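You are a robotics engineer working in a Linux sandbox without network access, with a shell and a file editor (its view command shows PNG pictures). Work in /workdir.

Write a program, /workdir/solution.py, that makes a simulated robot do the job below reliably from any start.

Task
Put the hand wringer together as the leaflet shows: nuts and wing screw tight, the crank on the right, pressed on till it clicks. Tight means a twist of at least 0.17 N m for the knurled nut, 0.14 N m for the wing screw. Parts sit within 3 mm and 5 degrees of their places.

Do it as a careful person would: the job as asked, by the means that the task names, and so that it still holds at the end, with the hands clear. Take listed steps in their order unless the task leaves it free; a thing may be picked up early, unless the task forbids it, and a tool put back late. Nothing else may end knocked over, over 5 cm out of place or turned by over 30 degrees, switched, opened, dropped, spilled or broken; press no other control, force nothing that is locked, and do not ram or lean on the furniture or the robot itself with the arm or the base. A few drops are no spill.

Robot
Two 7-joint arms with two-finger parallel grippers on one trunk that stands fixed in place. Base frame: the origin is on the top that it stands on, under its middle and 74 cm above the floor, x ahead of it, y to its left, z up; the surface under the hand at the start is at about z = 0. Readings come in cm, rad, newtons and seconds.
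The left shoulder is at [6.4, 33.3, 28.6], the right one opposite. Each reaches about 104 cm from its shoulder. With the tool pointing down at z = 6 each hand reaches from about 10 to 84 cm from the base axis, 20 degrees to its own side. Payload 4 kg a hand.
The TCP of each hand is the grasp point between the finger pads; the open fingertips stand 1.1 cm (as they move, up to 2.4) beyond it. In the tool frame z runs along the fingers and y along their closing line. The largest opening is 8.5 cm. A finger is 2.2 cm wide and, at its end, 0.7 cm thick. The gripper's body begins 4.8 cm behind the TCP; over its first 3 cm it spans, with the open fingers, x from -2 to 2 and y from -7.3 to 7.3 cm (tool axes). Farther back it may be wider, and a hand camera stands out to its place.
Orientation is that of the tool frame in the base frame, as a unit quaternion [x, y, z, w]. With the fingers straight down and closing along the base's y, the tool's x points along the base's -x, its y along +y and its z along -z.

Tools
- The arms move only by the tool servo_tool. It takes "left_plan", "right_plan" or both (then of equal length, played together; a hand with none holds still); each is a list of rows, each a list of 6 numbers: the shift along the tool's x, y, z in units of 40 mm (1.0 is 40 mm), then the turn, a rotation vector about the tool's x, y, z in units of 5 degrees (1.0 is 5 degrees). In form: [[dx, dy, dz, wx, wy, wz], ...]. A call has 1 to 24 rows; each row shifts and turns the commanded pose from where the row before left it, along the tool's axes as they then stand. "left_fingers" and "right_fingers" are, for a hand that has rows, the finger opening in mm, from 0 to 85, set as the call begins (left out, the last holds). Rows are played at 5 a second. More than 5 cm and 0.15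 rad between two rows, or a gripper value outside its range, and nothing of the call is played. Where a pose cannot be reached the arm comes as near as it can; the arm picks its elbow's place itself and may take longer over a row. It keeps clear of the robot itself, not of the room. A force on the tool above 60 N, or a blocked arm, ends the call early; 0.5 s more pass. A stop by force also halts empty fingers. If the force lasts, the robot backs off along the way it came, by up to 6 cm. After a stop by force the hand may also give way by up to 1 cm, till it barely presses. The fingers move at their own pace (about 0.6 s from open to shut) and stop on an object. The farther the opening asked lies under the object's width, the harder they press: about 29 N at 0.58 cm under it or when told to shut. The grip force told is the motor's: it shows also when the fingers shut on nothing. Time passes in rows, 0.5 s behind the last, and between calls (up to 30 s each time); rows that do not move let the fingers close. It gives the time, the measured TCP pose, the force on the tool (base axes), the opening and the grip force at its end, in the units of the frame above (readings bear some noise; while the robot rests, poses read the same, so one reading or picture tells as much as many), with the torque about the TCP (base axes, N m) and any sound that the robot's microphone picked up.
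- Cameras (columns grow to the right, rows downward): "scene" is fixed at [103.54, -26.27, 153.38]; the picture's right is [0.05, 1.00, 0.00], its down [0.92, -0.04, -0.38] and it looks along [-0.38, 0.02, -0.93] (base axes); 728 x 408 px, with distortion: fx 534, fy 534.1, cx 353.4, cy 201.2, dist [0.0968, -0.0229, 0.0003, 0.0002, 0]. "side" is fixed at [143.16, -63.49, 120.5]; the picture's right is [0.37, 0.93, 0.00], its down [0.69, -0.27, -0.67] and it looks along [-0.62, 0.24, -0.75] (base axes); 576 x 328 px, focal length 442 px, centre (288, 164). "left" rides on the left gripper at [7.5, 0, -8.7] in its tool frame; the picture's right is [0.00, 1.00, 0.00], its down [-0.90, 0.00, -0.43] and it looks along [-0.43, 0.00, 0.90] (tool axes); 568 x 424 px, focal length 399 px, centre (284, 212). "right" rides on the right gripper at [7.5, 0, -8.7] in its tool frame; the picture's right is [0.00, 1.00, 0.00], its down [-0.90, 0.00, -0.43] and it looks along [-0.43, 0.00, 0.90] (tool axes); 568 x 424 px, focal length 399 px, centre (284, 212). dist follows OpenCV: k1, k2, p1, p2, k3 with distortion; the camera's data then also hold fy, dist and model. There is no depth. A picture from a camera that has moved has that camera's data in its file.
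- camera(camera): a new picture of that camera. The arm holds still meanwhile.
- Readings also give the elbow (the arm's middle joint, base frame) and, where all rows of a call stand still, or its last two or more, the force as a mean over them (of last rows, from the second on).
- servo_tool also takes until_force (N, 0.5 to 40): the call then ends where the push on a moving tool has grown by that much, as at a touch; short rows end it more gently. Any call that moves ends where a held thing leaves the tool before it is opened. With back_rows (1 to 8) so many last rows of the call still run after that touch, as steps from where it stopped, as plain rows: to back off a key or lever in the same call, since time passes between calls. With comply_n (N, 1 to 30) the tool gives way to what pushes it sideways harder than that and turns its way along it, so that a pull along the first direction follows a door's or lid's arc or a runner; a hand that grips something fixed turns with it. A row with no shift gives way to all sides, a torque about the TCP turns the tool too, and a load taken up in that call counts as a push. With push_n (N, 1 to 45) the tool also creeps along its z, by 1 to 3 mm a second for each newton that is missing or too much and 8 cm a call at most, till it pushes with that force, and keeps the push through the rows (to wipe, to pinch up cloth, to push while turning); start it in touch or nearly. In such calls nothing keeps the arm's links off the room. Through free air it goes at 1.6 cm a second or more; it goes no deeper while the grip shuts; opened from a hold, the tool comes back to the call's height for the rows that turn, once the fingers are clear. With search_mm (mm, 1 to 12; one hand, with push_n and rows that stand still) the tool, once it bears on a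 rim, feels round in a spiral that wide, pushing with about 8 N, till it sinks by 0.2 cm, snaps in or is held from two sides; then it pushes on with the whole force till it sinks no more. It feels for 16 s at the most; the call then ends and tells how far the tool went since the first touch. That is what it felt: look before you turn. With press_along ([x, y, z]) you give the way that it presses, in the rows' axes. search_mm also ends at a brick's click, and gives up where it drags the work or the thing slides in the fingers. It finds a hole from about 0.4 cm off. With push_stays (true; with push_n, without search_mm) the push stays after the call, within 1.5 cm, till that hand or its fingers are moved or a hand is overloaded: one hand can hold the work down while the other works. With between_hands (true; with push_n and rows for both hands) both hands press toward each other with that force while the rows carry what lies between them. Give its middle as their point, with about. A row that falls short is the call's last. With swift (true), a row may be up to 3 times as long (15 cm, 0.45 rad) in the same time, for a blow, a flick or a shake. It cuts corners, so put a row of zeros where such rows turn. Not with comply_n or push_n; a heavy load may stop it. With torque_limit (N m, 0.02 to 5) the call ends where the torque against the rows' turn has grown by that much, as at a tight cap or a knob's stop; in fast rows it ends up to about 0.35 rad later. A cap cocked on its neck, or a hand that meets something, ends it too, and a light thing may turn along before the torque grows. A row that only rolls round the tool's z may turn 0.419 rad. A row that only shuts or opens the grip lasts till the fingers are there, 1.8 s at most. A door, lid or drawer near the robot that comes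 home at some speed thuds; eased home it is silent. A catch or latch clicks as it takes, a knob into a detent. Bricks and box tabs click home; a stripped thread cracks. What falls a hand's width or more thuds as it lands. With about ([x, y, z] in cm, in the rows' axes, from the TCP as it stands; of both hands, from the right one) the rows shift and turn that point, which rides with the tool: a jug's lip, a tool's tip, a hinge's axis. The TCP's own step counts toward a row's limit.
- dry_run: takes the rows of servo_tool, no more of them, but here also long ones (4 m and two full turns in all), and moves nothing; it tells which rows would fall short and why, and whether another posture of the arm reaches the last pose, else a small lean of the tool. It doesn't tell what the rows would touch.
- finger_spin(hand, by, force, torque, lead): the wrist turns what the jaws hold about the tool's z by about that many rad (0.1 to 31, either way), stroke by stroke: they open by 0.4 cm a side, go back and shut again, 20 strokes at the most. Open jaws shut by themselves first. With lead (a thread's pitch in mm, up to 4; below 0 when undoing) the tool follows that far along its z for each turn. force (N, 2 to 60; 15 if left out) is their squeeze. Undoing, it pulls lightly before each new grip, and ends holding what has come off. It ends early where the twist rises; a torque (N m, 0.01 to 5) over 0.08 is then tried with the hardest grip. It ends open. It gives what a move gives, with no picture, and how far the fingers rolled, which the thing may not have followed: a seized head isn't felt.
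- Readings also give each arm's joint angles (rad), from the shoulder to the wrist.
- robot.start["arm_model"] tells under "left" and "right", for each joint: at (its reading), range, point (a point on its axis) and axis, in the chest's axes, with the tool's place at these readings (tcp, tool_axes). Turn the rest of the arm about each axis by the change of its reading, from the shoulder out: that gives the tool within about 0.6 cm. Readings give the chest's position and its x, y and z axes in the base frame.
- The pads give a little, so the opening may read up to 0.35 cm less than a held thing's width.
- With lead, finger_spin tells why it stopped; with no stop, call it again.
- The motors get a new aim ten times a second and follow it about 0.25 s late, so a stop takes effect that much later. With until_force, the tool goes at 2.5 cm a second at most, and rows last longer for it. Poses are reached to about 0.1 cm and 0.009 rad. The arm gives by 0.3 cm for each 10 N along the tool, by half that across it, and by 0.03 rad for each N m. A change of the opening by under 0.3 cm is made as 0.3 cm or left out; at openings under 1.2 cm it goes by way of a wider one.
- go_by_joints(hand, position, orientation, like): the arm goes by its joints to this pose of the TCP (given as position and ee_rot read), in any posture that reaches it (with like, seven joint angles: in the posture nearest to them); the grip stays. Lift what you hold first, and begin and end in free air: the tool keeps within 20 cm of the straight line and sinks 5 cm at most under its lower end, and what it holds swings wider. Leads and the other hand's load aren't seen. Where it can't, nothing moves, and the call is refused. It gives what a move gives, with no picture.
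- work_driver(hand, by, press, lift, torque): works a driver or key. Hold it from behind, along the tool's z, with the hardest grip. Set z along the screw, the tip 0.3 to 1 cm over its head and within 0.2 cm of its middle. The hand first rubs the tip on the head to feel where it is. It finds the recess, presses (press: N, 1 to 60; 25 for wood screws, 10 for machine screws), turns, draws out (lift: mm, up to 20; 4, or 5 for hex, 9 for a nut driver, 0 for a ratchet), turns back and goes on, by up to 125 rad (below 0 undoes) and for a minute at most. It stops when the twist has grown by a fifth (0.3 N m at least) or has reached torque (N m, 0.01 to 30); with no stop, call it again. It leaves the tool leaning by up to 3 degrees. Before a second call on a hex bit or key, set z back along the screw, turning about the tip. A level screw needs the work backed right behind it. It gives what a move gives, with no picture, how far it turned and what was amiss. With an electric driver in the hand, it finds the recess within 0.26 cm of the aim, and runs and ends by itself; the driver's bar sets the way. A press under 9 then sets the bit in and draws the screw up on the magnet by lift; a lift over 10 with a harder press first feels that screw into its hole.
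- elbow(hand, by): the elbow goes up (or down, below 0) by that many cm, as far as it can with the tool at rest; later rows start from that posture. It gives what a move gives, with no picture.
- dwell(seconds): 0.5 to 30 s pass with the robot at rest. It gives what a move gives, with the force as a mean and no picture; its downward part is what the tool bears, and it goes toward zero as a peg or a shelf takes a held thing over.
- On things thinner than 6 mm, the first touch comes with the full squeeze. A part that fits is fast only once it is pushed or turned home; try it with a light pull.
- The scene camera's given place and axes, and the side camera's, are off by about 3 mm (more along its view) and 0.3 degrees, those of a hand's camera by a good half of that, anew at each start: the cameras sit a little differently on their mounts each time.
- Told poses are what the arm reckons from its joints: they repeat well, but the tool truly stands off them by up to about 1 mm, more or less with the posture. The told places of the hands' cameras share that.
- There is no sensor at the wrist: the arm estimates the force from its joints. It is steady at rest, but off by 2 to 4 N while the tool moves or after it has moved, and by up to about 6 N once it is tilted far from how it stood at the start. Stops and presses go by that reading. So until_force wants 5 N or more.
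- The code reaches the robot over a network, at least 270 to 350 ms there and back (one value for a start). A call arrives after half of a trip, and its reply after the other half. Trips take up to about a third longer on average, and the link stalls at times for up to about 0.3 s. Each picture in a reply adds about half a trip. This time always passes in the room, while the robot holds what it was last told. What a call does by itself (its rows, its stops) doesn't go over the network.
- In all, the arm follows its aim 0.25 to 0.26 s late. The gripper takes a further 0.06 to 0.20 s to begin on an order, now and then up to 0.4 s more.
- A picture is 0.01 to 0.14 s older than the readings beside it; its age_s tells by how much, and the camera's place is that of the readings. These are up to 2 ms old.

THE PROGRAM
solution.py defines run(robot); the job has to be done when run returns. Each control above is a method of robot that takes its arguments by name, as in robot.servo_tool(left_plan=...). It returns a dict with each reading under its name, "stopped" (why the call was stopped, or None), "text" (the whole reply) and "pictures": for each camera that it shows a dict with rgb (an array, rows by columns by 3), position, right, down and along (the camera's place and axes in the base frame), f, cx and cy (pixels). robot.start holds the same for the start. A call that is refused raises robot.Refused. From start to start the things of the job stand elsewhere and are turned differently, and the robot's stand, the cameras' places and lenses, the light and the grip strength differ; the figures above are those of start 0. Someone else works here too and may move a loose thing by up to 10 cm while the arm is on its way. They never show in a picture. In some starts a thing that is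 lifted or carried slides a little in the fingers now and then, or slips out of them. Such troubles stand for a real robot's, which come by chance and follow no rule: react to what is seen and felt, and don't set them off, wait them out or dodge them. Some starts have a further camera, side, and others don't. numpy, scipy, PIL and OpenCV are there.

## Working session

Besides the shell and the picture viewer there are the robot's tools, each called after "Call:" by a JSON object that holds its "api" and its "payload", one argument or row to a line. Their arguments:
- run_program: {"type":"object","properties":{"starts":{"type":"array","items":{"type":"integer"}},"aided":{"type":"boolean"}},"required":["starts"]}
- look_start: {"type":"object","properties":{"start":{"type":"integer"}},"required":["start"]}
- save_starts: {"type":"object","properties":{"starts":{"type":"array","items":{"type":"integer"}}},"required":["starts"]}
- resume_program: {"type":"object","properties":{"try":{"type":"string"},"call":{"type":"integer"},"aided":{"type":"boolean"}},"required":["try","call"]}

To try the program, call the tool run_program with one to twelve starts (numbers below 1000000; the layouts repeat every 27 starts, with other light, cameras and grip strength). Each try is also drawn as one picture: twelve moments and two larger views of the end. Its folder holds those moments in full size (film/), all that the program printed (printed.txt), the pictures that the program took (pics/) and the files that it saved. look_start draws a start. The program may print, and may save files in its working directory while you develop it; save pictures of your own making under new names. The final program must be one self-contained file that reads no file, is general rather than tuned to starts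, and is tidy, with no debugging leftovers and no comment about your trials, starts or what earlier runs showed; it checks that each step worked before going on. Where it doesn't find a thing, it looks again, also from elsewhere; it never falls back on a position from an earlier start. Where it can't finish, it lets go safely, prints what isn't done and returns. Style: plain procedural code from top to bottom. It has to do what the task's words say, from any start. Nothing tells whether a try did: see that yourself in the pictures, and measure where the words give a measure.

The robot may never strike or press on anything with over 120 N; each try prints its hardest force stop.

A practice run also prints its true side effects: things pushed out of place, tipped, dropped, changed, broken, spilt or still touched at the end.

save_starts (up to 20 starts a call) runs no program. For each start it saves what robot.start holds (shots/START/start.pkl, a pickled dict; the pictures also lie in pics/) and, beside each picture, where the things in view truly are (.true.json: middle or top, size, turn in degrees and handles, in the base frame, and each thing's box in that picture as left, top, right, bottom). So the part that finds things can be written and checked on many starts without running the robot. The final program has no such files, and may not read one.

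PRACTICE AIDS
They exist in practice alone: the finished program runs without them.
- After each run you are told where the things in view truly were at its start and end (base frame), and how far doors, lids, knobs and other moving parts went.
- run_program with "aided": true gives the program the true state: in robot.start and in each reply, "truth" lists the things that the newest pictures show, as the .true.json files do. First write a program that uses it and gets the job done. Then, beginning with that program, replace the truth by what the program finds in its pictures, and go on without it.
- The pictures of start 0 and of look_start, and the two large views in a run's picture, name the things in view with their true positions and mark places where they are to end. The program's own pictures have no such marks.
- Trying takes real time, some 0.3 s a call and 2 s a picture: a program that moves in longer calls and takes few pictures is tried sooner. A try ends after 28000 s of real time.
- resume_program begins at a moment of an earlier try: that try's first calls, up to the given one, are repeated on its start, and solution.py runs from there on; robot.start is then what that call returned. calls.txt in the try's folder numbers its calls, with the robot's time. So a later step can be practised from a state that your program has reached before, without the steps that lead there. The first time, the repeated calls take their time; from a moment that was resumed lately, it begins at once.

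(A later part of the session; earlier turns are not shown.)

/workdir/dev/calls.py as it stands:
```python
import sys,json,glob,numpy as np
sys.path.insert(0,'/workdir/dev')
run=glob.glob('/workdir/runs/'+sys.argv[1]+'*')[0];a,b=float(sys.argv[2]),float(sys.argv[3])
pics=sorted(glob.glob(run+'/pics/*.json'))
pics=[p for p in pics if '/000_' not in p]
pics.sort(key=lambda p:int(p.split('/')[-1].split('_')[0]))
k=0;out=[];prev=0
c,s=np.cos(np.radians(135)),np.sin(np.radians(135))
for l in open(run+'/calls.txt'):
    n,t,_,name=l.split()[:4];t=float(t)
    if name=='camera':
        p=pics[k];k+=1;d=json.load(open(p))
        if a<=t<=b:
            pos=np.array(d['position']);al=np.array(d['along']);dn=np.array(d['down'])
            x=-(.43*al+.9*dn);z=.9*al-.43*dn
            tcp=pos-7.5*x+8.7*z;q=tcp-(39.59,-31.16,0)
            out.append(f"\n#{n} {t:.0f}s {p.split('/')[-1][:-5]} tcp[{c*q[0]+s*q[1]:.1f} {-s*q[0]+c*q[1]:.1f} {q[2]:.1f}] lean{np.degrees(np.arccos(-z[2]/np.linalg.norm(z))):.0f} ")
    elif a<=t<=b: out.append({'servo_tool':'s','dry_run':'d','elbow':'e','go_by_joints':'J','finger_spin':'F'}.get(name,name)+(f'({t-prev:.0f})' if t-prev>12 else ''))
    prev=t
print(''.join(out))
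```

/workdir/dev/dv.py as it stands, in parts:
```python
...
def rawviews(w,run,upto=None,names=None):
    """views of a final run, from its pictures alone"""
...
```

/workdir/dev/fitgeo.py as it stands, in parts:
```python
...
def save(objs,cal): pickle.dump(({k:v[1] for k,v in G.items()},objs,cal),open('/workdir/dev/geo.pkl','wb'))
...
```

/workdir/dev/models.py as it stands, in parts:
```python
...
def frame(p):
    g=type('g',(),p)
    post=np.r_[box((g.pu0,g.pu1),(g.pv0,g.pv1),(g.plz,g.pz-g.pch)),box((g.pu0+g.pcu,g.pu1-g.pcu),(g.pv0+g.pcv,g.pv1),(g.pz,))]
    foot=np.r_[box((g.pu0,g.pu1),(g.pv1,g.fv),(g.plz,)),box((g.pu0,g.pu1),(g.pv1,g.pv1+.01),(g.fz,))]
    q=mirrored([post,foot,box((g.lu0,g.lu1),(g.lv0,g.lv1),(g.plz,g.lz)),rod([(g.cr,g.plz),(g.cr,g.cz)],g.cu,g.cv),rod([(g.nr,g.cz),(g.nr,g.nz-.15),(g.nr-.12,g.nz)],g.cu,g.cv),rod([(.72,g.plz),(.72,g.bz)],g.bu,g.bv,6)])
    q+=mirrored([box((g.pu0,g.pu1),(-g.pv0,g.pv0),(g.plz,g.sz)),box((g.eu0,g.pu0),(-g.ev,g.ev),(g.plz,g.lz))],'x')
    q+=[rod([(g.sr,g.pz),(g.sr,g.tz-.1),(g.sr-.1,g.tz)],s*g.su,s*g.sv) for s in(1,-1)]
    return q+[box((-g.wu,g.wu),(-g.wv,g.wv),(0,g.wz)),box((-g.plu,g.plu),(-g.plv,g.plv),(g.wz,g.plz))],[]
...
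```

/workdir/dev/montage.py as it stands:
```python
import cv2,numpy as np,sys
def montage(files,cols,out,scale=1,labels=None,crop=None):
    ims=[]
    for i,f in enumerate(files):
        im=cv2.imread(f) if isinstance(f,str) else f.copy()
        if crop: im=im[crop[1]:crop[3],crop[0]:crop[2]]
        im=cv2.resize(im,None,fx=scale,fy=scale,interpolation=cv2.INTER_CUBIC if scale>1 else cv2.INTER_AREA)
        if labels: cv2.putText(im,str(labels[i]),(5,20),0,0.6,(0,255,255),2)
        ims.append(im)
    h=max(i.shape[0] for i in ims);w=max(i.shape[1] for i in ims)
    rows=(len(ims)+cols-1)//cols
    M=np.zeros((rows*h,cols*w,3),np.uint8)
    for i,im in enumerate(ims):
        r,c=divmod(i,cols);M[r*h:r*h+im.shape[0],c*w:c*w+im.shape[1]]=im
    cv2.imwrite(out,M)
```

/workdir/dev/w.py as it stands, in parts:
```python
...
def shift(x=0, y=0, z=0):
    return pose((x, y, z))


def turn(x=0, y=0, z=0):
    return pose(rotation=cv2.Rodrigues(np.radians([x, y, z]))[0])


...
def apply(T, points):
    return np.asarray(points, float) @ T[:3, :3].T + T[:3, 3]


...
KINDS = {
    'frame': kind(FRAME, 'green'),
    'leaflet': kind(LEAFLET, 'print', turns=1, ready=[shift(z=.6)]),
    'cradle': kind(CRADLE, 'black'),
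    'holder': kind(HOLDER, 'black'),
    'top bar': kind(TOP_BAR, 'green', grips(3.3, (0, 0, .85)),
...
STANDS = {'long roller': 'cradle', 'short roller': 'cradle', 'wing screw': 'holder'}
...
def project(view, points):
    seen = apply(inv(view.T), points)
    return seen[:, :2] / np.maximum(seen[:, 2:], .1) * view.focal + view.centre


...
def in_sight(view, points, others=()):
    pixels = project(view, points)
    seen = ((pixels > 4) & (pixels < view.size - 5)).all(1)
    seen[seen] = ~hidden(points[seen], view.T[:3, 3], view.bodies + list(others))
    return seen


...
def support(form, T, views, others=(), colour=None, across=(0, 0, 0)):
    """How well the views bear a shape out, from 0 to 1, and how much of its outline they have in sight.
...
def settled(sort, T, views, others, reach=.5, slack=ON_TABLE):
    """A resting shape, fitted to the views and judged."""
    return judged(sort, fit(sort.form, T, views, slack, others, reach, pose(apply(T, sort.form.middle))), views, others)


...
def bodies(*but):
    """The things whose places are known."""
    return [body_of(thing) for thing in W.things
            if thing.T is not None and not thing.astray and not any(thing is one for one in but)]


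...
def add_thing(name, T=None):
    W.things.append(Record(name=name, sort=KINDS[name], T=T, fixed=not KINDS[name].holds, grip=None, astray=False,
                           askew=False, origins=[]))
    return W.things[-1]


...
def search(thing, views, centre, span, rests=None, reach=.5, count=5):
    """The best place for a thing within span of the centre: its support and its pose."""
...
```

View /workdir/v/a.png

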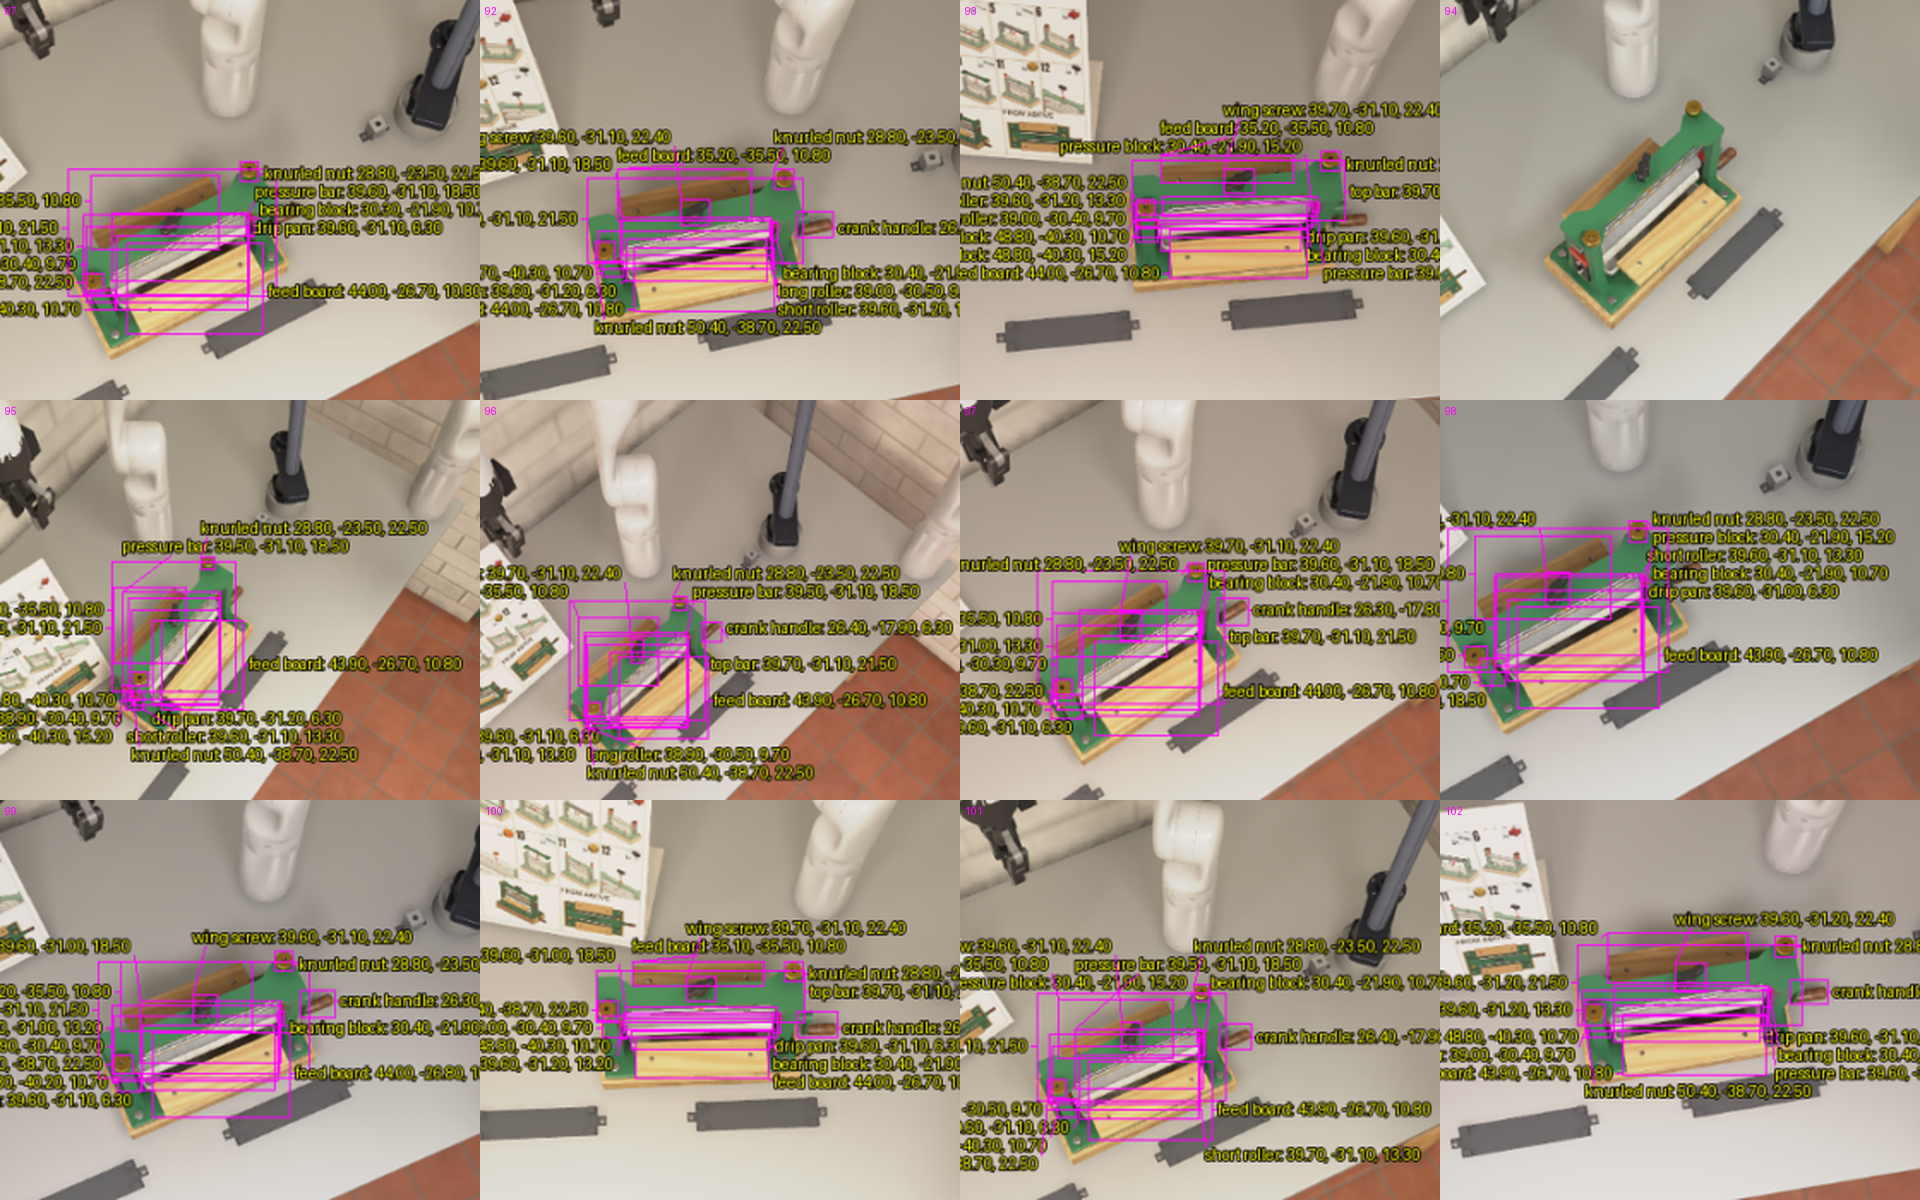

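View /workdir/v/b.png

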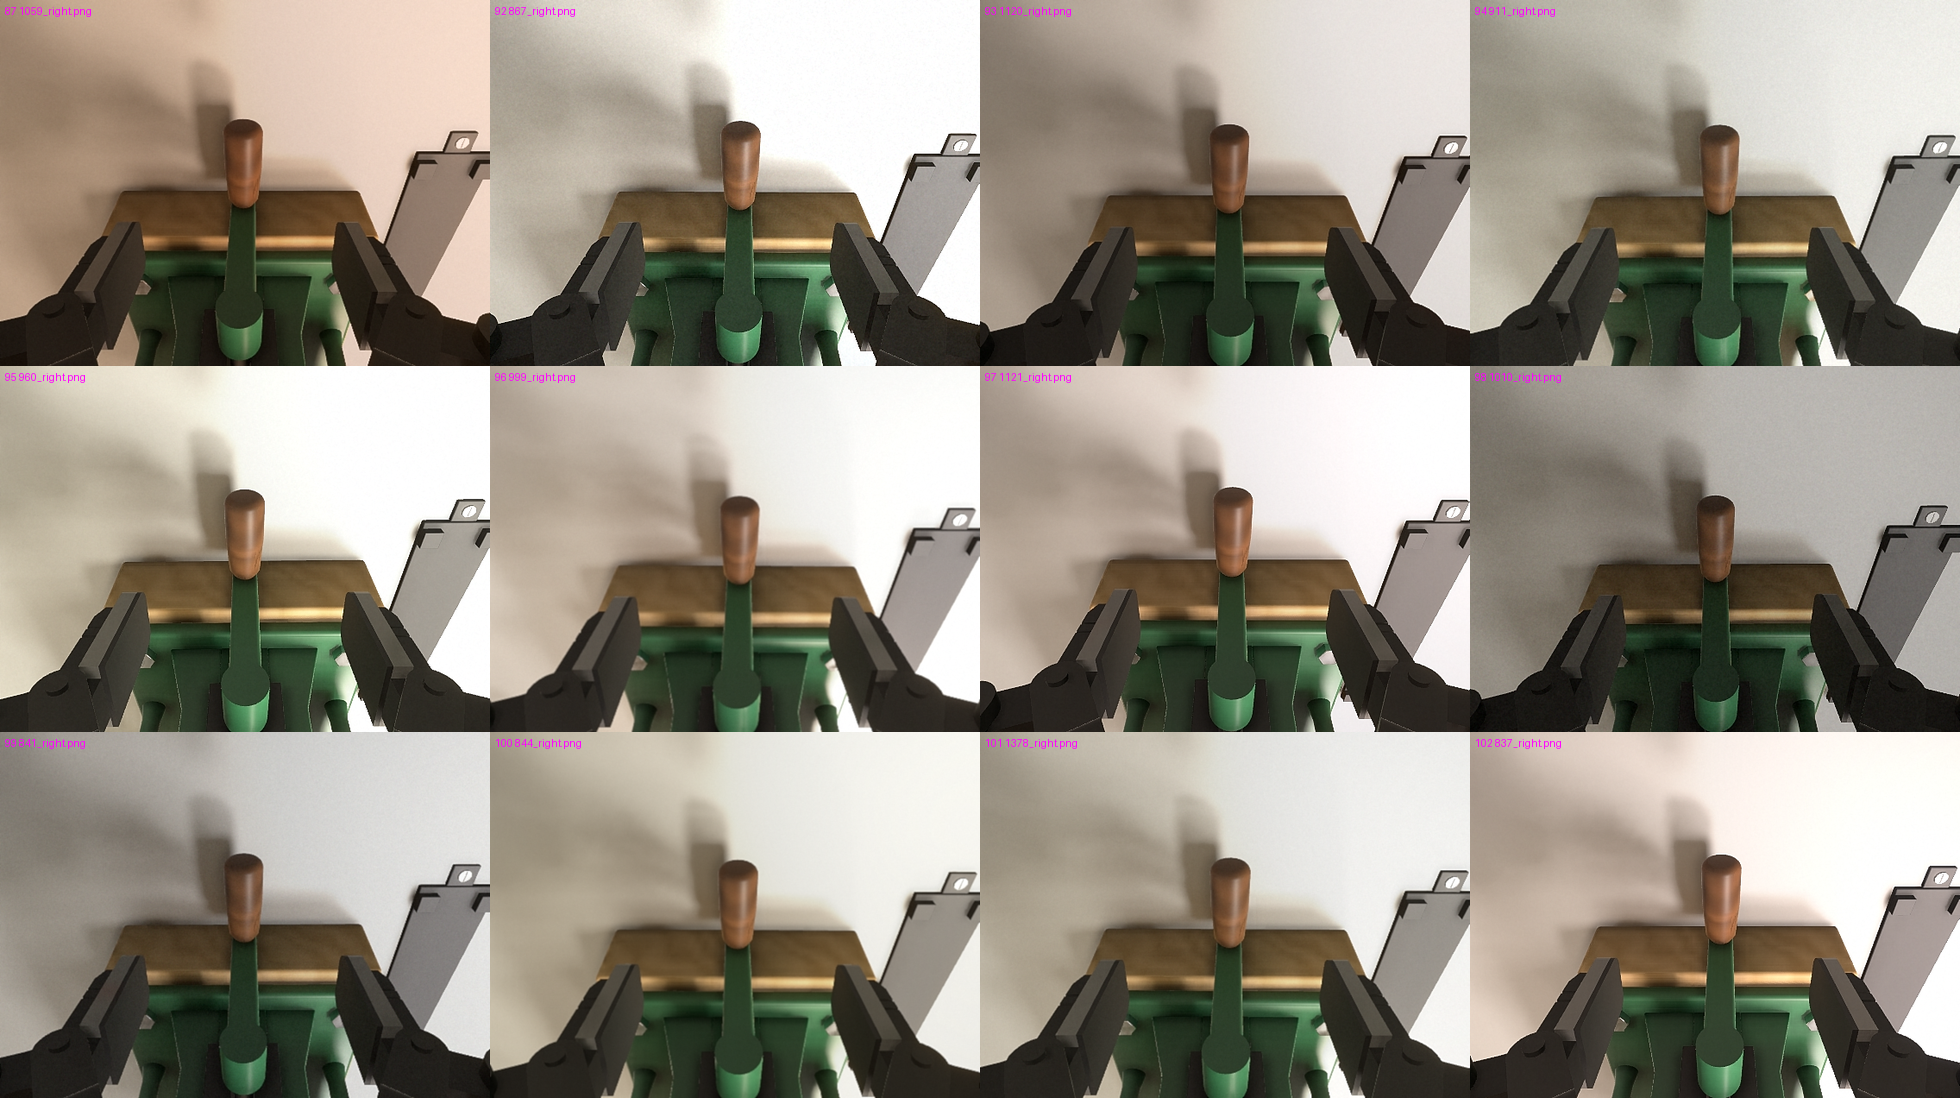

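```bash
cd /workdir; head -5 runs/040_start101/calls.txt; cat > dev/events.py <<'E'
"""triples of close views from three sides (= inspect) in final runs, with the two pictures before"""
import sys,subprocess,re
for s in sys.argv[2:]:
    out=subprocess.run(['python3','/workdir/dev/calls.py',f'{sys.argv[1]}_start{s}','100','9999'],capture_output=True,text=True).stdout.strip().split('\n')
    rows=[]
    for l in out:
        m=re.match(r'#(\d+) (\d+)s (\d+)_(\w+) tcp\[(\S+) (\S+) (\S+)\] lean(\d+) ?(.*)',l)
        if m: rows.append((int(m[2]),m[3],m[4],*map(float,m.groups()[4:7]),int(m[8]),m[9]))
    print('==',s,len(rows))
    i=0
    while i<len(rows)-2:
        a,b,c=rows[i:i+3]
        pure=lambda r:r[7].startswith(('d','e'))
        if pure(a) and pure(b) and a[2]==b[2]==c[2] and max(abs(a[k]-r[k]) for k in(3,4) for r in (b,c))<16 and max(a[5],b[5],c[5])-min(a[5],b[5],c[5])<9:
            print('  ',' | '.join(f'{r[0]}s {r[1]}{r[2][0]} [{r[3]:.0f} {r[4]:.0f} {r[5]:.0f}] {r[7][:14]}' for r in rows[max(0,i-2):i+1]))
            i+=3
        else: i+=1
E
python3 dev/events.py 040 87 92 93 94 95 96 97 98 99 100 101 102
```

```text
1 8.1 s go_by_joints
2 16.6 s go_by_joints
3 17.0 s camera
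4 20.8 s dry_run
5 22.6 s servo_tool
== 87 193
   420s 227r [28 1 9] dsssds | 433s 234l [25 2 27] ds | 439s 237l [33 -3 14] dssesesese
   1310s 604r [37 -9 9] ssssdss | 1323s 612r [38 -11 27] dssds | 1334s 618l [35 -10 12] dse
   1409s 656r [39 -20 9] dsss | 1415s 662r [40 -21 27] ds | 1420s 665r [37 -22 13] dse
   1792s 770l [14 1 40] dssds | 1804s 776r [-0 -0 32] ssF(71)F(67)F( | 2012s 788r [-5 -1 36] ds
   2064s 807r [0 -0 30] dse | 2072s 811r [-34 -4 8] ssssdsseds | 2091s 822r [-13 -12 27] ds
   2168s 862l [18 -21 27] edssds | 2184s 869r [-20 -12 9] ssssdsds | 2198s 878r [-16 -13 27] ds
   2226s 892r [-22 -12 9] ssssdsssese | 2249s 904r [42 -7 5] sssssedsssdse | 2274s 918l [37 -2 24] eds
== 92 160
   213s 125r [22 15 12] edsssdss | 231s 135l [16 12 26] ds | 240s 139l [10 11 16] dss
   1599s 691l [14 0 41] dssds | 1610s 697r [0 0 32] ssF(73)F(66)F( | 1818s 709r [-5 -1 36] ds
== 93 198
   172s 093r [24 14 12] ssssdsdsssdss | 201s 109l [30 15 31] dss | 210s 114l [24 7 16] dssesesse
   367s 204l [23 8 10] ssssdssssesese | 393s 220l [41 -8 6] sssssedsdsse | 417s 234r [40 -5 16] edse
   702s 393l [19 10 9] ds | 706s 396l [20 4 27] ds | 711s 399l [24 2 14] dsss
   975s 547r [41 -6 10] ssssedsesedse | 999s 561r [20 -19 27] ds | 1002s 564r [20 -19 12] dse
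   1196s 667l [13 -16 44] dsds | 1210s 672r [1 -21 6] sssssds | 1222s 680r [-2 -21 27] ds
   1677s 829r [43 -15 9] sssssdsss | 1694s 840r [41 -14 27] dse | 1699s 844r [43 -22 12] dse
   2052s 932l [14 0 40] dssds | 2064s 938r [0 -0 32] ssF(73)F(74)F( | 2287s 950r [-5 -1 36] ds
== 94 163
   477s 258r [22 4 9] edssssds | 496s 268l [19 3 27] ds | 501s 271l [23 4 13] dsss
   1557s 666l [14 0 40] dssds | 1569s 673r [-0 -0 32] ssF(60)F(65)F( | 1782s 684r [-5 -1 36] ds
   1886s 733l [18 -21 27] edssds | 1903s 740r [-30 4 8] ssssdsssdssss | 1927s 754r [-6 10 27] ds
   1948s 769r [3 20 22] sdsssssss | 1973s 779r [-4 13 6] sssssds | 1985s 788r [-6 15 24] dsssss
== 95 179
   1772s 678r [-0 0 30] eddddssJdsss | 1793s 691r [-33 3 8] ds | 1797s 694r [-38 -2 27] ds
   1801s 697r [-35 5 33] ds | 1807s 700r [-34 2 33] dse | 1812s 704r [-24 3 31] edse
   1828s 709r [-34 -4 24] ds | 1833s 712r [-38 -4 24] ds | 1838s 715r [-37 5 22] ds
   1972s 789l [25 10 22] dsse | 1981s 794l [29 -13 22] edsdss | 1998s 801r [-38 -4 24] ds
== 96 183
   116s 057r [2 -27 30] dse
   1010s 539r [30 15 9] ssssdsssdsssds | 1040s 555l [25 2 27] dsdss | 1053s 561r [35 -8 12] dssese
   1387s 653l [24 -11 8] edssss | 1398s 661l [21 -10 27] ds | 1403s 664l [25 -14 13] dse
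   1436s 681l [25 -11 8] sssssdssss | 1456s 692l [22 -11 27] ds | 1459s 695l [25 -14 12] dse
   1849s 813l [14 1 40] dssds | 1861s 819r [0 -0 32] ssF(72)F(65)F( | 2068s 831r [-5 -1 36] ds
== 97 193
   109s 054r [38 -23 8] ssssdsdss | 125s 066r [42 -18 27] ds
   172s 093l [45 -18 8] ssssdsss | 188s 104l [41 -3 5] sssssdssedss | 212s 119r [43 -5 26] ds
   815s 443r [41 -3 9] ssssdssssdse | 842s 456r [-25 -5 27] ds | 846s 459r [-34 -10 12] ds
   914s 498r [38 -3 9] ssssdssssds | 939s 510r [-26 -3 33] ds | 943s 513r [-22 -6 12] dse
   975s 526r [-22 -8 8] ssssedssss | 1004s 538r [38 -4 6] sssssdssdss | 1026s 550l [39 -5 12] dssssese
   1185s 625r [-32 -10 9] ssssdssss | 1215s 635r [38 -3 6] sssssdssedsse | 1240s 650l [39 -4 12] edsssss
   2144s 937l [14 1 40] dssds | 2157s 943r [0 -0 32] ssF(60)F(66)F( | 2370s 955r [-5 -1 36] ds
== 98 176
   698s 367l [31 -1 10] sssssdss | 712s 376l [29 -1 27] dss | 716s 381l [35 7 12] dsesesesese
   802s 436r [0 -0 30] dsds | 812s 441r [6 -24 8] ssssdssds | 828s 451r [-5 -12 37] ds
   1001s 535r [21 -5 9] ssssdsdse | 1021s 545r [4 -12 27] ds | 1025s 548r [13 -17 12] dse
   1153s 614r [41 -18 9] ssssdsedse | 1175s 625r [9 -13 27] ds | 1180s 628r [15 -18 12] dse
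   1906s 824l [14 0 40] dssds | 1917s 830r [0 0 32] ssF(75)F(67)F( | 2130s 842r [-4 -1 36] ds
== 99 155
   475s 257l [21 2 9] sssssdssses | 495s 269l [19 1 27] ds | 500s 272l [27 -2 14] dssse
   1551s 669l [14 0 40] dssds | 1563s 675r [-0 -0 32] ssF(60)F(66)F( | 1775s 687r [-5 -1 36] ds
== 100 154
   1625s 668l [14 0 40] dssds | 1637s 674r [0 -0 32] ssF(75)F(65)F( | 1848s 686r [-5 -1 36] ds
== 101 243
   176s 094r [21 10 13] ssssdsdsssds | 201s 110l [18 10 29] ds | 208s 113l [24 5 15] dssse
   677s 364r [20 1 9] dsssds | 693s 372l [17 2 27] dse | 700s 376l [24 2 13] dsss
   879s 469r [41 -0 10] ssssdssdsssds | 904s 484l [30 -10 27] dsdsss | 916s 491r [35 -8 12] dsesese
   1008s 543r [41 -0 10] ssssdssssseds | 1038s 557r [-21 -0 27] ds | 1042s 560r [-27 1 12] dse
   1073s 572r [-27 0 9] ssssdsss | 1098s 581r [-4 19 6] ssssdss | 1110s 590r [-2 19 12] dsss
   1169s 623r [-5 18 8] ssssdsssseds | 1199s 637r [20 -14 31] dse | 1205s 641r [16 -20 12] dse
   1350s 713r [35 -10 9] ssssdssssseses | 1388s 731r [38 -20 6] sssssedseses | 1412s 744r [38 -23 12] dse
   1440s 758r [37 -21 9] ssssedseds | 1461s 770r [40 -22 27] ds | 1465s 773r [40 -22 12] dse
   1691s 891l [13 -16 45] ssssdsds | 1719s 900r [0 -23 6] sssssds | 1732s 908r [-2 -22 27] ds
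   1937s 1012r [30 16 9] sssssdssssdse | 1965s 1026l [28 11 26] eds | 1972s 1031l [29 12 11] dssssses
   2275s 1105r [42 -8 9] ssssdss | 2288s 1113r [44 -8 27] dse | 2293s 1117r [41 -9 12] edsssss
== 102 155
   1550s 652l [14 0 40] dssds | 1562s 658r [-0 -0 32] ssF(73)F(67)F( | 1772s 670r [-5 -1 36] ds
```

```bash
cd /workdir; python3 - <<'E'
from PIL import Image, ImageDraw
import glob,os
ev=[(87,869,878),(93,547,564),(94,740,754),(96,539,561),(97,443,459),(98,535,548),(99,257,272),(101,543,560),(92,125,139),(95,691,694)]
w,h=480,358
m=Image.new('RGB',(4*w,5*h));i=0
for s,*ns in ev:
    for n in ns:
        f=glob.glob(f'runs/040_start{s}/pics/{n:03d}_*.png')[0]
        im=Image.open(f).convert('RGB').resize((w,h),Image.LANCZOS)
        ImageDraw.Draw(im).text((5,5),f'{s} {os.path.basename(f)}',fill=(255,0,255))
        m.paste(im,((i%4)*w,(i//4)*h));i+=1
m.save('v/a.png')
E
```

```text
(no output)
```

View /workdir/v/a.png

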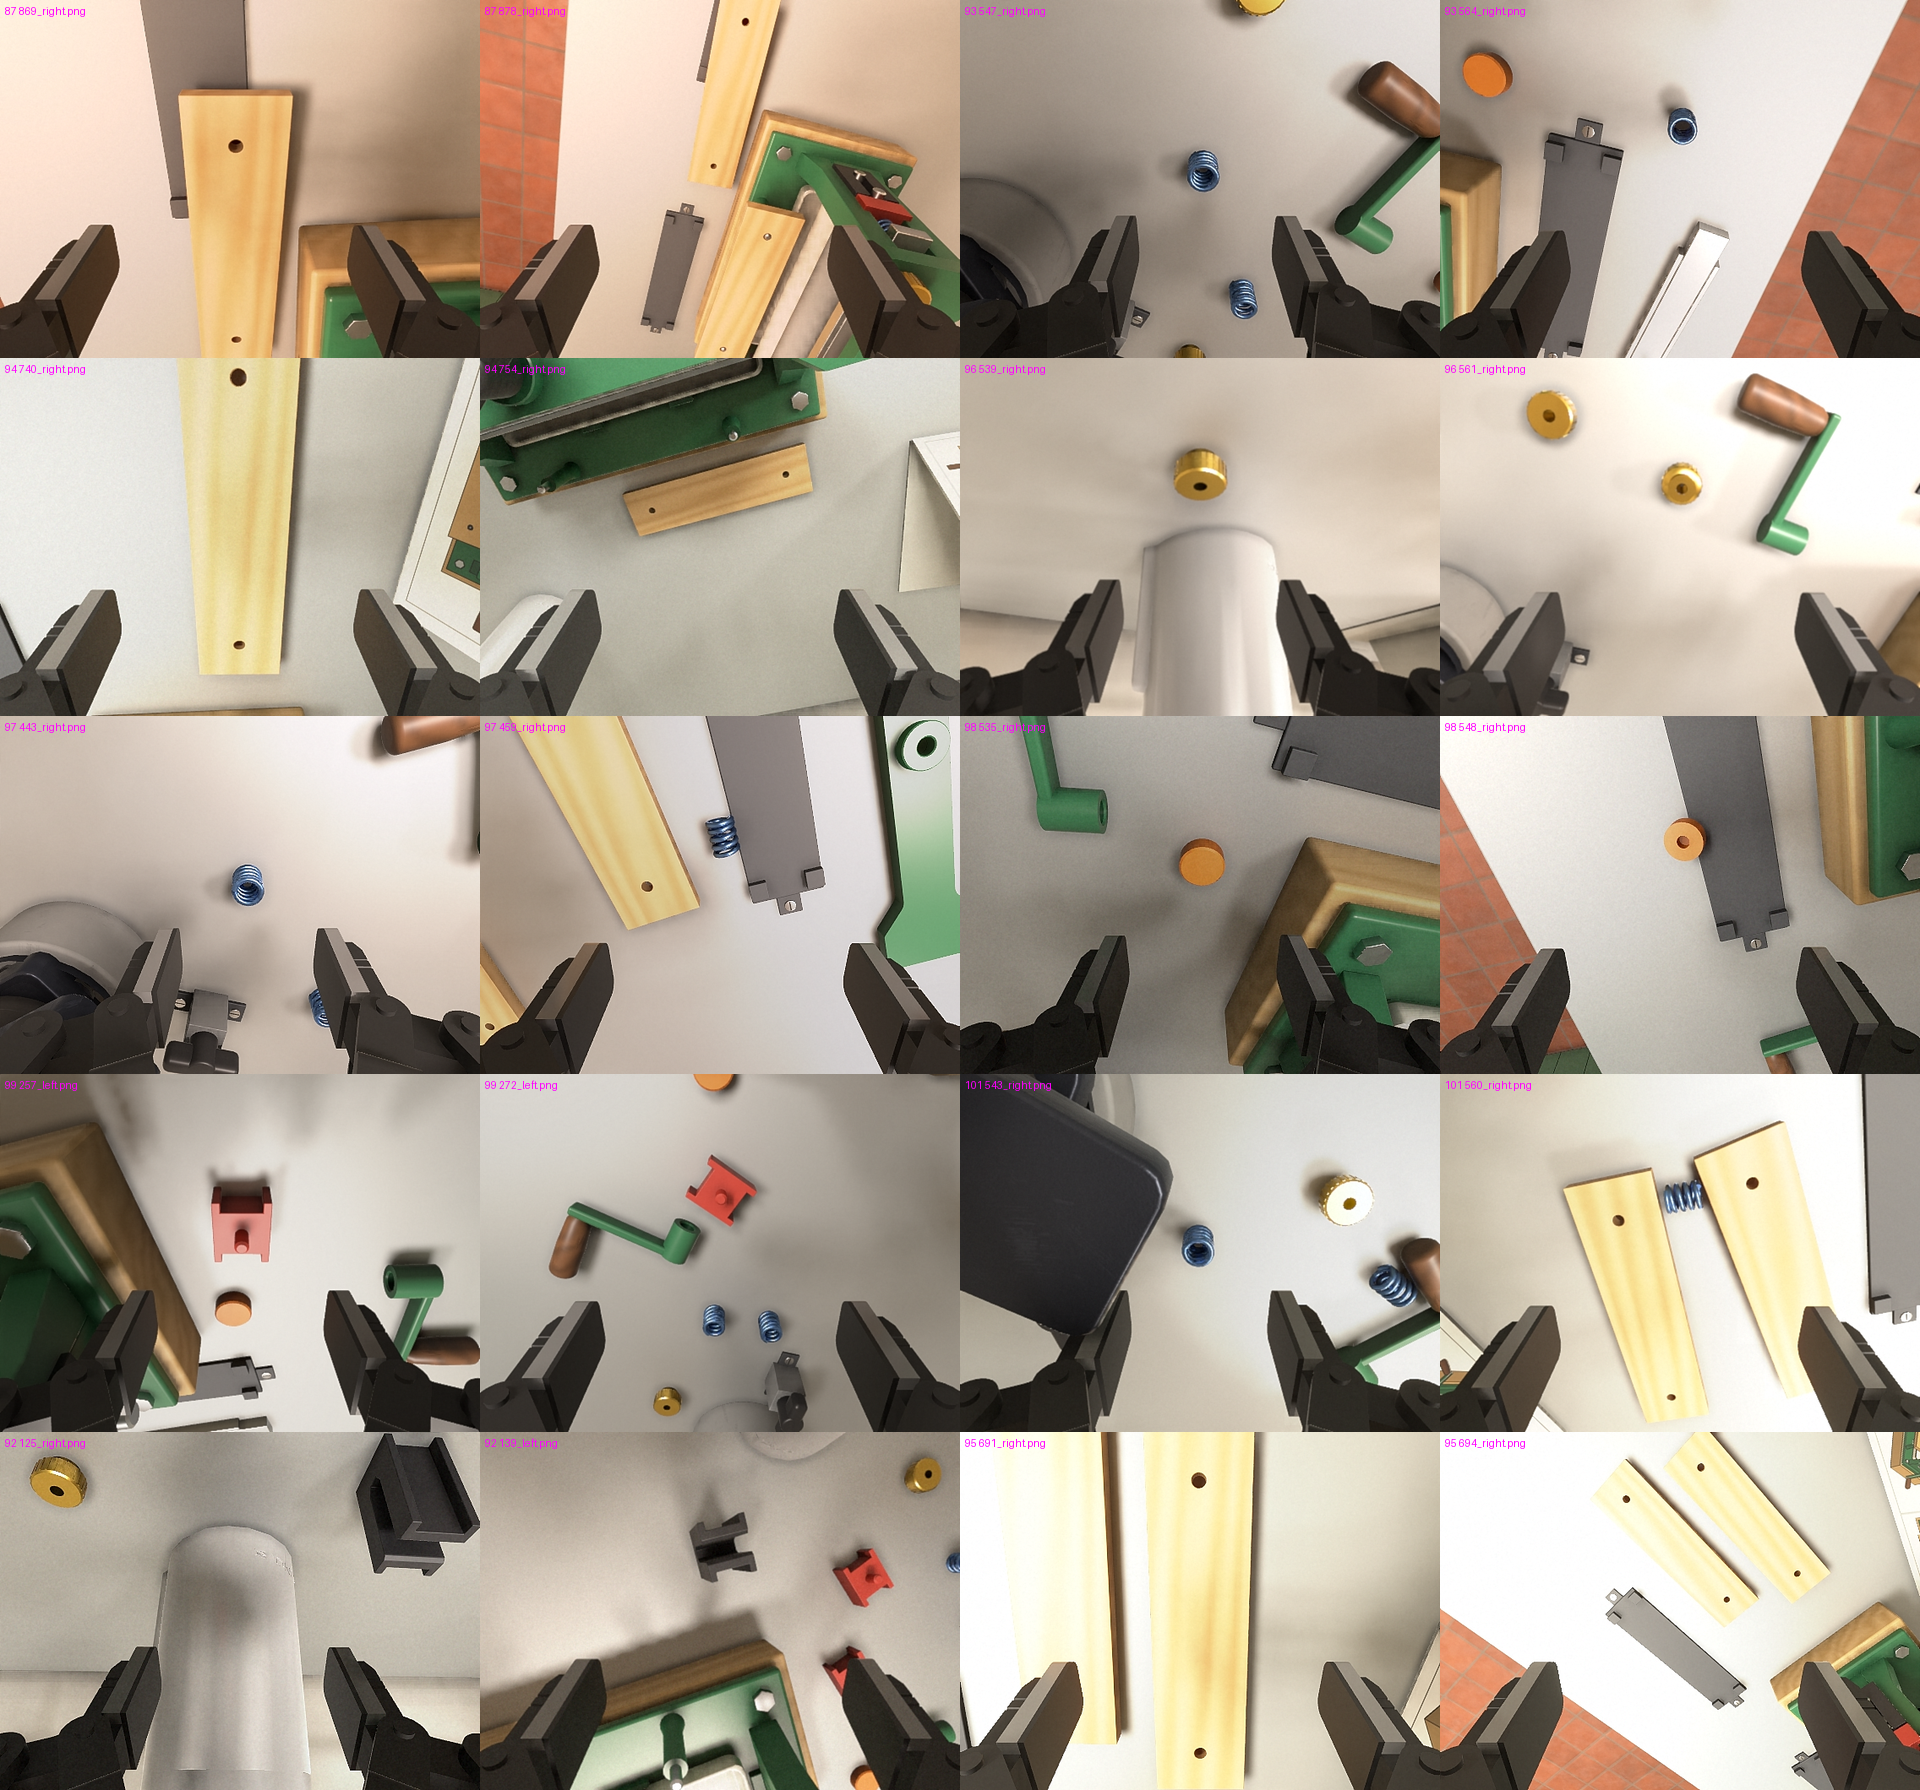

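```bash
cd /workdir; python3 dev/calls.py 040_start95 1770 2150; cat > dev/t95.py <<'E'
import sys; sys.path.insert(0,'/workdir/dev')
import dv, w, numpy as np, cv2
run='/workdir/runs/040_start95'
V={v.n:v for v in dv.rawviews(w,run,names=range(688,870))}
W=w.W; w.log=print
fr=w.add_thing('frame',w.shift(39.59,-31.16)@w.turn(z=135)); W.frame=fr
for p in ((68.1,-53.9),(60.8,-56.9)):
    b=w.add_thing('feed board',w.shift(*p)@w.turn(z=135))
    for n,v in V.items():
        s,iv,T=w.settled(b.sort,b.T,[v],[],slack=(.3,.3,.02,.1,.1,3))
        if iv>.2:
            pts=w.apply(T,b.sort.form.inner);px=w.project(v,pts[w.in_sight(v,pts)]).round().astype(int)
            print(p,n,v.camera,round(s,2),round(iv,2),'edges',round(w.support(b.sort.form,T,[v])[0],2),np.median(v.hsv[px[:,1],px[:,0]],0),np.median(v.image[px[:,1],px[:,0]],0))
E
python3 dev/t95.py
```

```text
s
#617 1772s 678_right tcp[-0.1 0.0 30.4] lean1 eddddssJdsss
#630 1793s 691_right tcp[-32.9 3.3 8.4] lean12 ds
#633 1797s 694_right tcp[-37.8 -2.4 27.1] lean0 ds
#636 1801s 697_right tcp[-35.1 5.1 32.9] lean0 ds
#639 1807s 700_right tcp[-33.5 2.3 32.9] lean0 dse
#643 1812s 704_right tcp[-24.3 3.4 31.0] lean20 edse
#648 1828s 709_right tcp[-34.5 -4.2 24.1] lean0 ds
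#651 1833s 712_right tcp[-37.8 -4.3 24.2] lean0 ds
#654 1838s 715_right tcp[-37.4 5.4 22.2] lean20 ds
#657 1851s 719_right tcp[-42.5 -4.6 25.1] lean20 ds
#660 1854s 722_right tcp[-42.4 0.9 26.1] lean20 dse
#664 1859s 726_right tcp[-23.6 -10.7 27.0] lean0 ds
#667 1863s 729_right tcp[-24.6 6.1 26.9] lean0 ds
#670 1870s 732_right tcp[-0.4 -6.8 26.3] lean20 dsss
#675 1880s 737_right tcp[3.2 9.0 27.0] lean0 ds
#678 1884s 740_right tcp[-33.0 1.3 27.0] lean0 ds
#681 1888s 743_right tcp[-20.5 -19.4 25.2] lean20 ds
#684 1892s 746_right tcp[0.7 -21.3 27.1] lean0 ds
#687 1895s 749_right tcp[30.8 -21.2 27.0] lean0 dssds
#693 1908s 755_left tcp[32.7 2.3 26.8] lean0 ds
#696 1911s 758_left tcp[25.1 10.9 25.9] lean20 ds
#699 1916s 761_left tcp[15.8 11.3 27.0] lean0 dsdss
#705 1937s 767_right tcp[0.3 -22.4 20.9] lean40 ds
#708 1940s 770_right tcp[-10.1 -10.0 19.5] lean40 dss
#712 1947s 774_right tcp[28.1 -10.6 19.9] lean40 dsss
#717 1957s 780_right tcp[-32.3 10.1 20.8] lean40 dssssdss
#726 1972s 789_left tcp[25.1 9.5 22.4] lean40 dsse
#731 1981s 794_left tcp[28.8 -12.7 21.7] lean40 edsdss
#738 1998s 801_right tcp[-37.7 -4.2 24.1] lean0 ds
#741 2004s 804_right tcp[-34.5 -4.2 24.2] lean0 ds
#744 2008s 807_right tcp[-23.9 -14.6 17.6] lean40 dss
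#748 2026s 811_right tcp[-33.5 3.3 8.3] lean12 ssssdss
#756 2042s 819_right tcp[-5.2 -12.5 14.7] lean24 sdsse
#762 2057s 826_right tcp[-0.3 -7.4 14.7] lean24 
#763 2058s 827_left tcp[16.1 -19.1 30.8] lean45 ss
#766 2061s 830_right tcp[-0.2 -7.4 14.5] lean24 
#767 2062s 831_left tcp[16.1 -19.1 30.8] lean45 s
#769 2064s 833_right tcp[-0.3 -7.3 14.5] lean24 
#770 2065s 834_left tcp[16.1 -19.1 30.8] lean45 s
#772 2067s 836_right tcp[-0.1 -7.4 14.6] lean24 
#773 2068s 837_left tcp[16.1 -19.1 30.8] lean45 sss
#777 2074s 841_right tcp[-1.2 -8.6 17.8] lean24 
#778 2074s 842_left tcp[16.1 -19.1 30.8] lean45 edssds
#785 2092s 849_right tcp[-36.1 -3.9 8.2] lean0 ssssdsssssdssese
#802 2128s 866_right tcp[0.1 7.4 14.8] lean21 
#803 2129s 867_left tcp[20.8 8.7 30.2] lean45 ss
#806 2132s 870_right tcp[0.1 7.3 14.5] lean21 
#807 2132s 871_left tcp[20.8 8.7 30.2] lean45 sss
#811 2139s 875_right tcp[0.1 8.6 17.8] lean21 
#812 2140s 876_left tcp[20.8 8.7 30.2] lean45 dssdss
(68.1, -53.9) 691 right 0.05 0.64 edges 1.0 [221.41   0.04   1.08] [254.61 252.03 221.76]
(68.1, -53.9) 694 right 0.55 1.0 edges 0.82 [54.61  0.18  1.  ] [254.5  246.74 200.21]
(68.1, -53.9) 697 right 0.06 1.0 edges 0.92 [55.55  0.09  1.01] [254.53 249.12 219.71]
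(68.1, -53.9) 700 right 0.65 0.86 edges 0.99 [49.35  0.17  1.09] [254.26 241.36 185.84]
(68.1, -53.9) 704 right 0.99 0.81 edges 0.99 [45.37  0.21  1.05] [252.88 238.36 184.62]
(68.1, -53.9) 709 right 1.0 0.98 edges 1.0 [44.11  0.21  1.08] [249.77 234.67 178.88]
(68.1, -53.9) 712 right 0.13 0.98 edges 1.0 [60.57  0.09  1.  ] [254.67 254.7  203.77]
(68.1, -53.9) 715 right 0.08 1.0 edges 0.73 [70.89  0.04  1.01] [254.61 251.02 230.26]
(68.1, -53.9) 719 right 0.79 0.75 edges 0.99 [44.99  0.19  1.  ] [237.73 224.66 187.65]
(68.1, -53.9) 722 right 0.04 0.84 edges 0.87 [60.31  0.11  1.  ] [254.51 254.46 217.22]
(68.1, -53.9) 726 right 0.98 0.95 edges 0.98 [60.01  0.21  1.  ] [254.68 254.67 200.62]
(68.1, -53.9) 729 right 0.39 0.95 edges 0.97 [46.71  0.13  1.03] [254.51 246.47 211.83]
(68.1, -53.9) 740 right 0.52 0.78 edges 0.99 [56.09  0.16  1.1 ] [254.65 245.16 186.71]
(68.1, -53.9) 743 right 0.99 1.0 edges 0.99 [61.05  0.23  1.02] [254.61 250.5  174.68]
(68.1, -53.9) 767 right 0.84 0.3 edges 0.98 [63.63  0.18  1.1 ] [254.18 247.18 181.87]
(68.1, -53.9) 774 right 0.01 1.0 edges 0.73 [81.05  0.14  1.08] [254.14 253.75 194.74]
(68.1, -53.9) 780 right 0.12 0.3 edges 0.98 [30.42  0.08  1.12] [246.5  233.47 202.36]
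(68.1, -53.9) 801 right 0.41 0.97 edges 0.99 [56.24  0.14  1.03] [254.64 249.73 189.89]
(68.1, -53.9) 804 right 0.33 0.97 edges 1.0 [60.68  0.12  1.  ] [254.62 254.61 199.06]
(68.1, -53.9) 807 right 0.99 1.0 edges 0.99 [47.29  0.26  1.08] [243.61 226.85 157.63]
(68.1, -53.9) 811 right 0.27 0.58 edges 0.97 [53.28  0.11  1.16] [254.2  241.44 197.28]
(68.1, -53.9) 827 left 0.16 1.0 edges 0.22 [39.86  0.27  0.72] [142.62 126.73  97.04]
(68.1, -53.9) 831 left 0.19 1.0 edges 0.29 [38.49  0.26  0.51] [95.99 83.37 66.6 ]
(68.1, -53.9) 834 left 0.21 1.0 edges 0.29 [40.05  0.26  0.73] [151.3  138.18  92.05]
(68.1, -53.9) 837 left 0.17 1.0 edges 0.25 [40.29  0.26  0.67] [138.72 119.65  79.  ]
(68.1, -53.9) 842 left 0.23 1.0 edges 0.48 [33.62  0.16  0.35] [75.82 67.63 59.5 ]
(68.1, -53.9) 849 right 0.93 0.82 edges 1.0 [55.82  0.22  1.07] [254.49 243.36 170.61]
(68.1, -53.9) 867 left 0.05 1.0 edges 0.12 [36.16  0.15  0.43] [65.24 59.86 45.59]
(60.8, -56.9) 691 right 0.89 0.79 edges 1.0 [47.34  0.21  1.07] [254.24 240.65 174.15]
(60.8, -56.9) 694 right 1.0 0.96 edges 1.0 [52.71  0.22  1.  ] [254.64 244.2  189.53]
(60.8, -56.9) 697 right 0.71 1.0 edges 0.97 [51.45  0.18  1.01] [254.37 244.66 197.77]
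(60.8, -56.9) 700 right 0.79 1.0 edges 0.99 [50.2   0.18  1.09] [254.32 241.32 183.94]
(60.8, -56.9) 704 right 0.99 0.71 edges 0.99 [46.37  0.21  1.06] [253.85 239.48 184.05]
(60.8, -56.9) 709 right 1.0 0.89 edges 1.0 [45.54  0.22  1.08] [250.1  235.34 177.02]
(60.8, -56.9) 712 right 0.43 1.0 edges 0.99 [60.32  0.12  1.  ] [254.67 254.62 197.43]
(60.8, -56.9) 715 right 0.4 0.92 edges 0.99 [53.17  0.13  1.  ] [254.57 246.06 207.51]
(60.8, -56.9) 722 right 0.71 0.91 edges 1.0 [58.1   0.17  1.  ] [254.7  253.07 200.7 ]
(60.8, -56.9) 726 right 0.99 0.27 edges 0.99 [59.81  0.26  1.  ] [254.88 254.67 188.79]
(60.8, -56.9) 729 right 0.69 1.0 edges 0.98 [47.72  0.17  1.03] [254.47 243.65 200.84]
(60.8, -56.9) 740 right 0.59 1.0 edges 0.99 [55.9   0.16  1.1 ] [254.67 244.8  185.63]
(60.8, -56.9) 743 right 0.94 1.0 edges 0.99 [62.02  0.22  1.02] [254.45 251.45 175.63]
(60.8, -56.9) 746 right 0.91 0.22 edges 0.91 [48.67  0.25  1.07] [249.71 235.14 169.87]
(60.8, -56.9) 767 right 0.54 0.68 edges 0.98 [65.9   0.16  1.1 ] [254.28 247.94 188.2 ]
(60.8, -56.9) 770 right 0.98 0.42 edges 0.99 [54.4   0.21  1.16] [254.41 241.11 172.92]
(60.8, -56.9) 774 right 0.0 1.0 edges 0.3 [117.35   0.13   0.61] [140.07 139.04 118.94]
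(60.8, -56.9) 780 right 0.44 0.67 edges 0.76 [41.46  0.16  1.09] [240.47 226.91 181.63]
(60.8, -56.9) 801 right 0.59 1.0 edges 0.98 [53.74  0.16  1.03] [254.73 247.97 184.66]
(60.8, -56.9) 804 right 0.47 0.88 edges 0.99 [60.43  0.14  1.  ] [254.71 254.57 195.97]
(60.8, -56.9) 807 right 1.0 0.96 edges 1.0 [48.08  0.21  1.09] [246.89 232.21 170.72]
(60.8, -56.9) 811 right 1.0 0.75 edges 1.0 [52.75  0.26  1.12] [246.64 230.33 157.81]
(60.8, -56.9) 827 left 0.19 1.0 edges 0.22 [31.8   0.37  0.61] [120.1   96.4   65.16]
(60.8, -56.9) 831 left 0.15 1.0 edges 0.18 [31.78  0.36  0.58] [110.    87.76  59.43]
(60.8, -56.9) 834 left 0.16 1.0 edges 0.19 [32.04  0.37  0.61] [125.59 100.04  67.78]
(60.8, -56.9) 837 left 0.12 1.0 edges 0.15 [31.8   0.37  0.6 ] [123.16  98.33  66.28]
(60.8, -56.9) 842 left 0.01 1.0 edges 0.04 [237.86   0.02   0.89] [190.4  184.58 169.82]
(60.8, -56.9) 849 right 0.0 0.91 edges 0.0 [264.98   0.03   0.95] [223.81 213.76 193.1 ]
(60.8, -56.9) 867 left 0.35 1.0 edges 0.36 [31.65  0.4   1.26] [189.16 148.92  97.72]
```

```bash
cd /workdir; nproc; cat > dev/colstudy.py <<'E'
import sys; sys.path.insert(0,'/workdir/dev')
import dv, w, numpy as np, pickle, os
W=w.W
for run in sys.argv[1:]:
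    V=[v for v in dv.rawviews(w,run) if v.camera in w.HANDS and v.n>0]
    W.frame=w.add_thing('frame',w.shift(39.59,-31.16)@w.turn(z=135))
    close=[v for v in V if v.n<53][:9]
    out=[]
    for name,sort in w.KINDS.items():
        for _ in range((name in w.PAIRS)+1 if sort.holds else 0):
            t=w.add_thing(name)
            s,T=w.search(t,close,W.frame.T[:2,3],58)
            t.T=T if s>.55 else None
            out.append((name,'stock',s))
            if t.T is not None and t.T[2,3]>2 and name in w.STANDS: w.add_thing(w.STANDS[name],w.shift(z=-t.T[2,3])@t.T)
    for t in W.things:
        if not t.sort.holds or t.T is None: continue
        for v in V:
            pts=w.apply(t.T,t.sort.form.inner)
            if w.in_sight(v,pts[:20]).mean()<.4: continue
            s,iv,T=w.settled(t.sort,t.T,[v],w.bodies(t),slack=(.3,.3,.02,.1,.1,3))
            e=w.support(t.sort.form,T,[v],w.bodies(t))[0]
            px=w.project(v,pts[w.in_sight(v,pts,w.bodies(t))]).round().astype(int)
            out.append((t.name,v.n,s,e,iv,v.T[2,3],v.hsv[px[:,1],px[:,0]],v.image[px[:,1],px[:,0]]))
    pickle.dump(out,open('/tmp/col_'+os.path.basename(run)+'.pkl','wb'))
    print(run,flush=True)
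E
export OMP_NUM_THREADS=1 OPENBLAS_NUM_THREADS=1; ls -d /workdir/runs/03[89]_* /workdir/runs/040_* | xargs -P $(nproc) -n 3 python3 dev/colstudy.py > /tmp/col.log 2>&1; tail -3 /tmp/col.log
```

```text
2
Still running in the background as job /tmp/bash_jobs.1000/919d9c981f34 (pid 18559).
```

```bash
cat /tmp/col.log | wc -l; timeout 560 bash -c 'while [ ! -f /tmp/bash_jobs.1000/919d9c981f34/rc ]; do sleep 5; done'; wc -l /tmp/col.log
```

```text
21
31 /tmp/col.log
```

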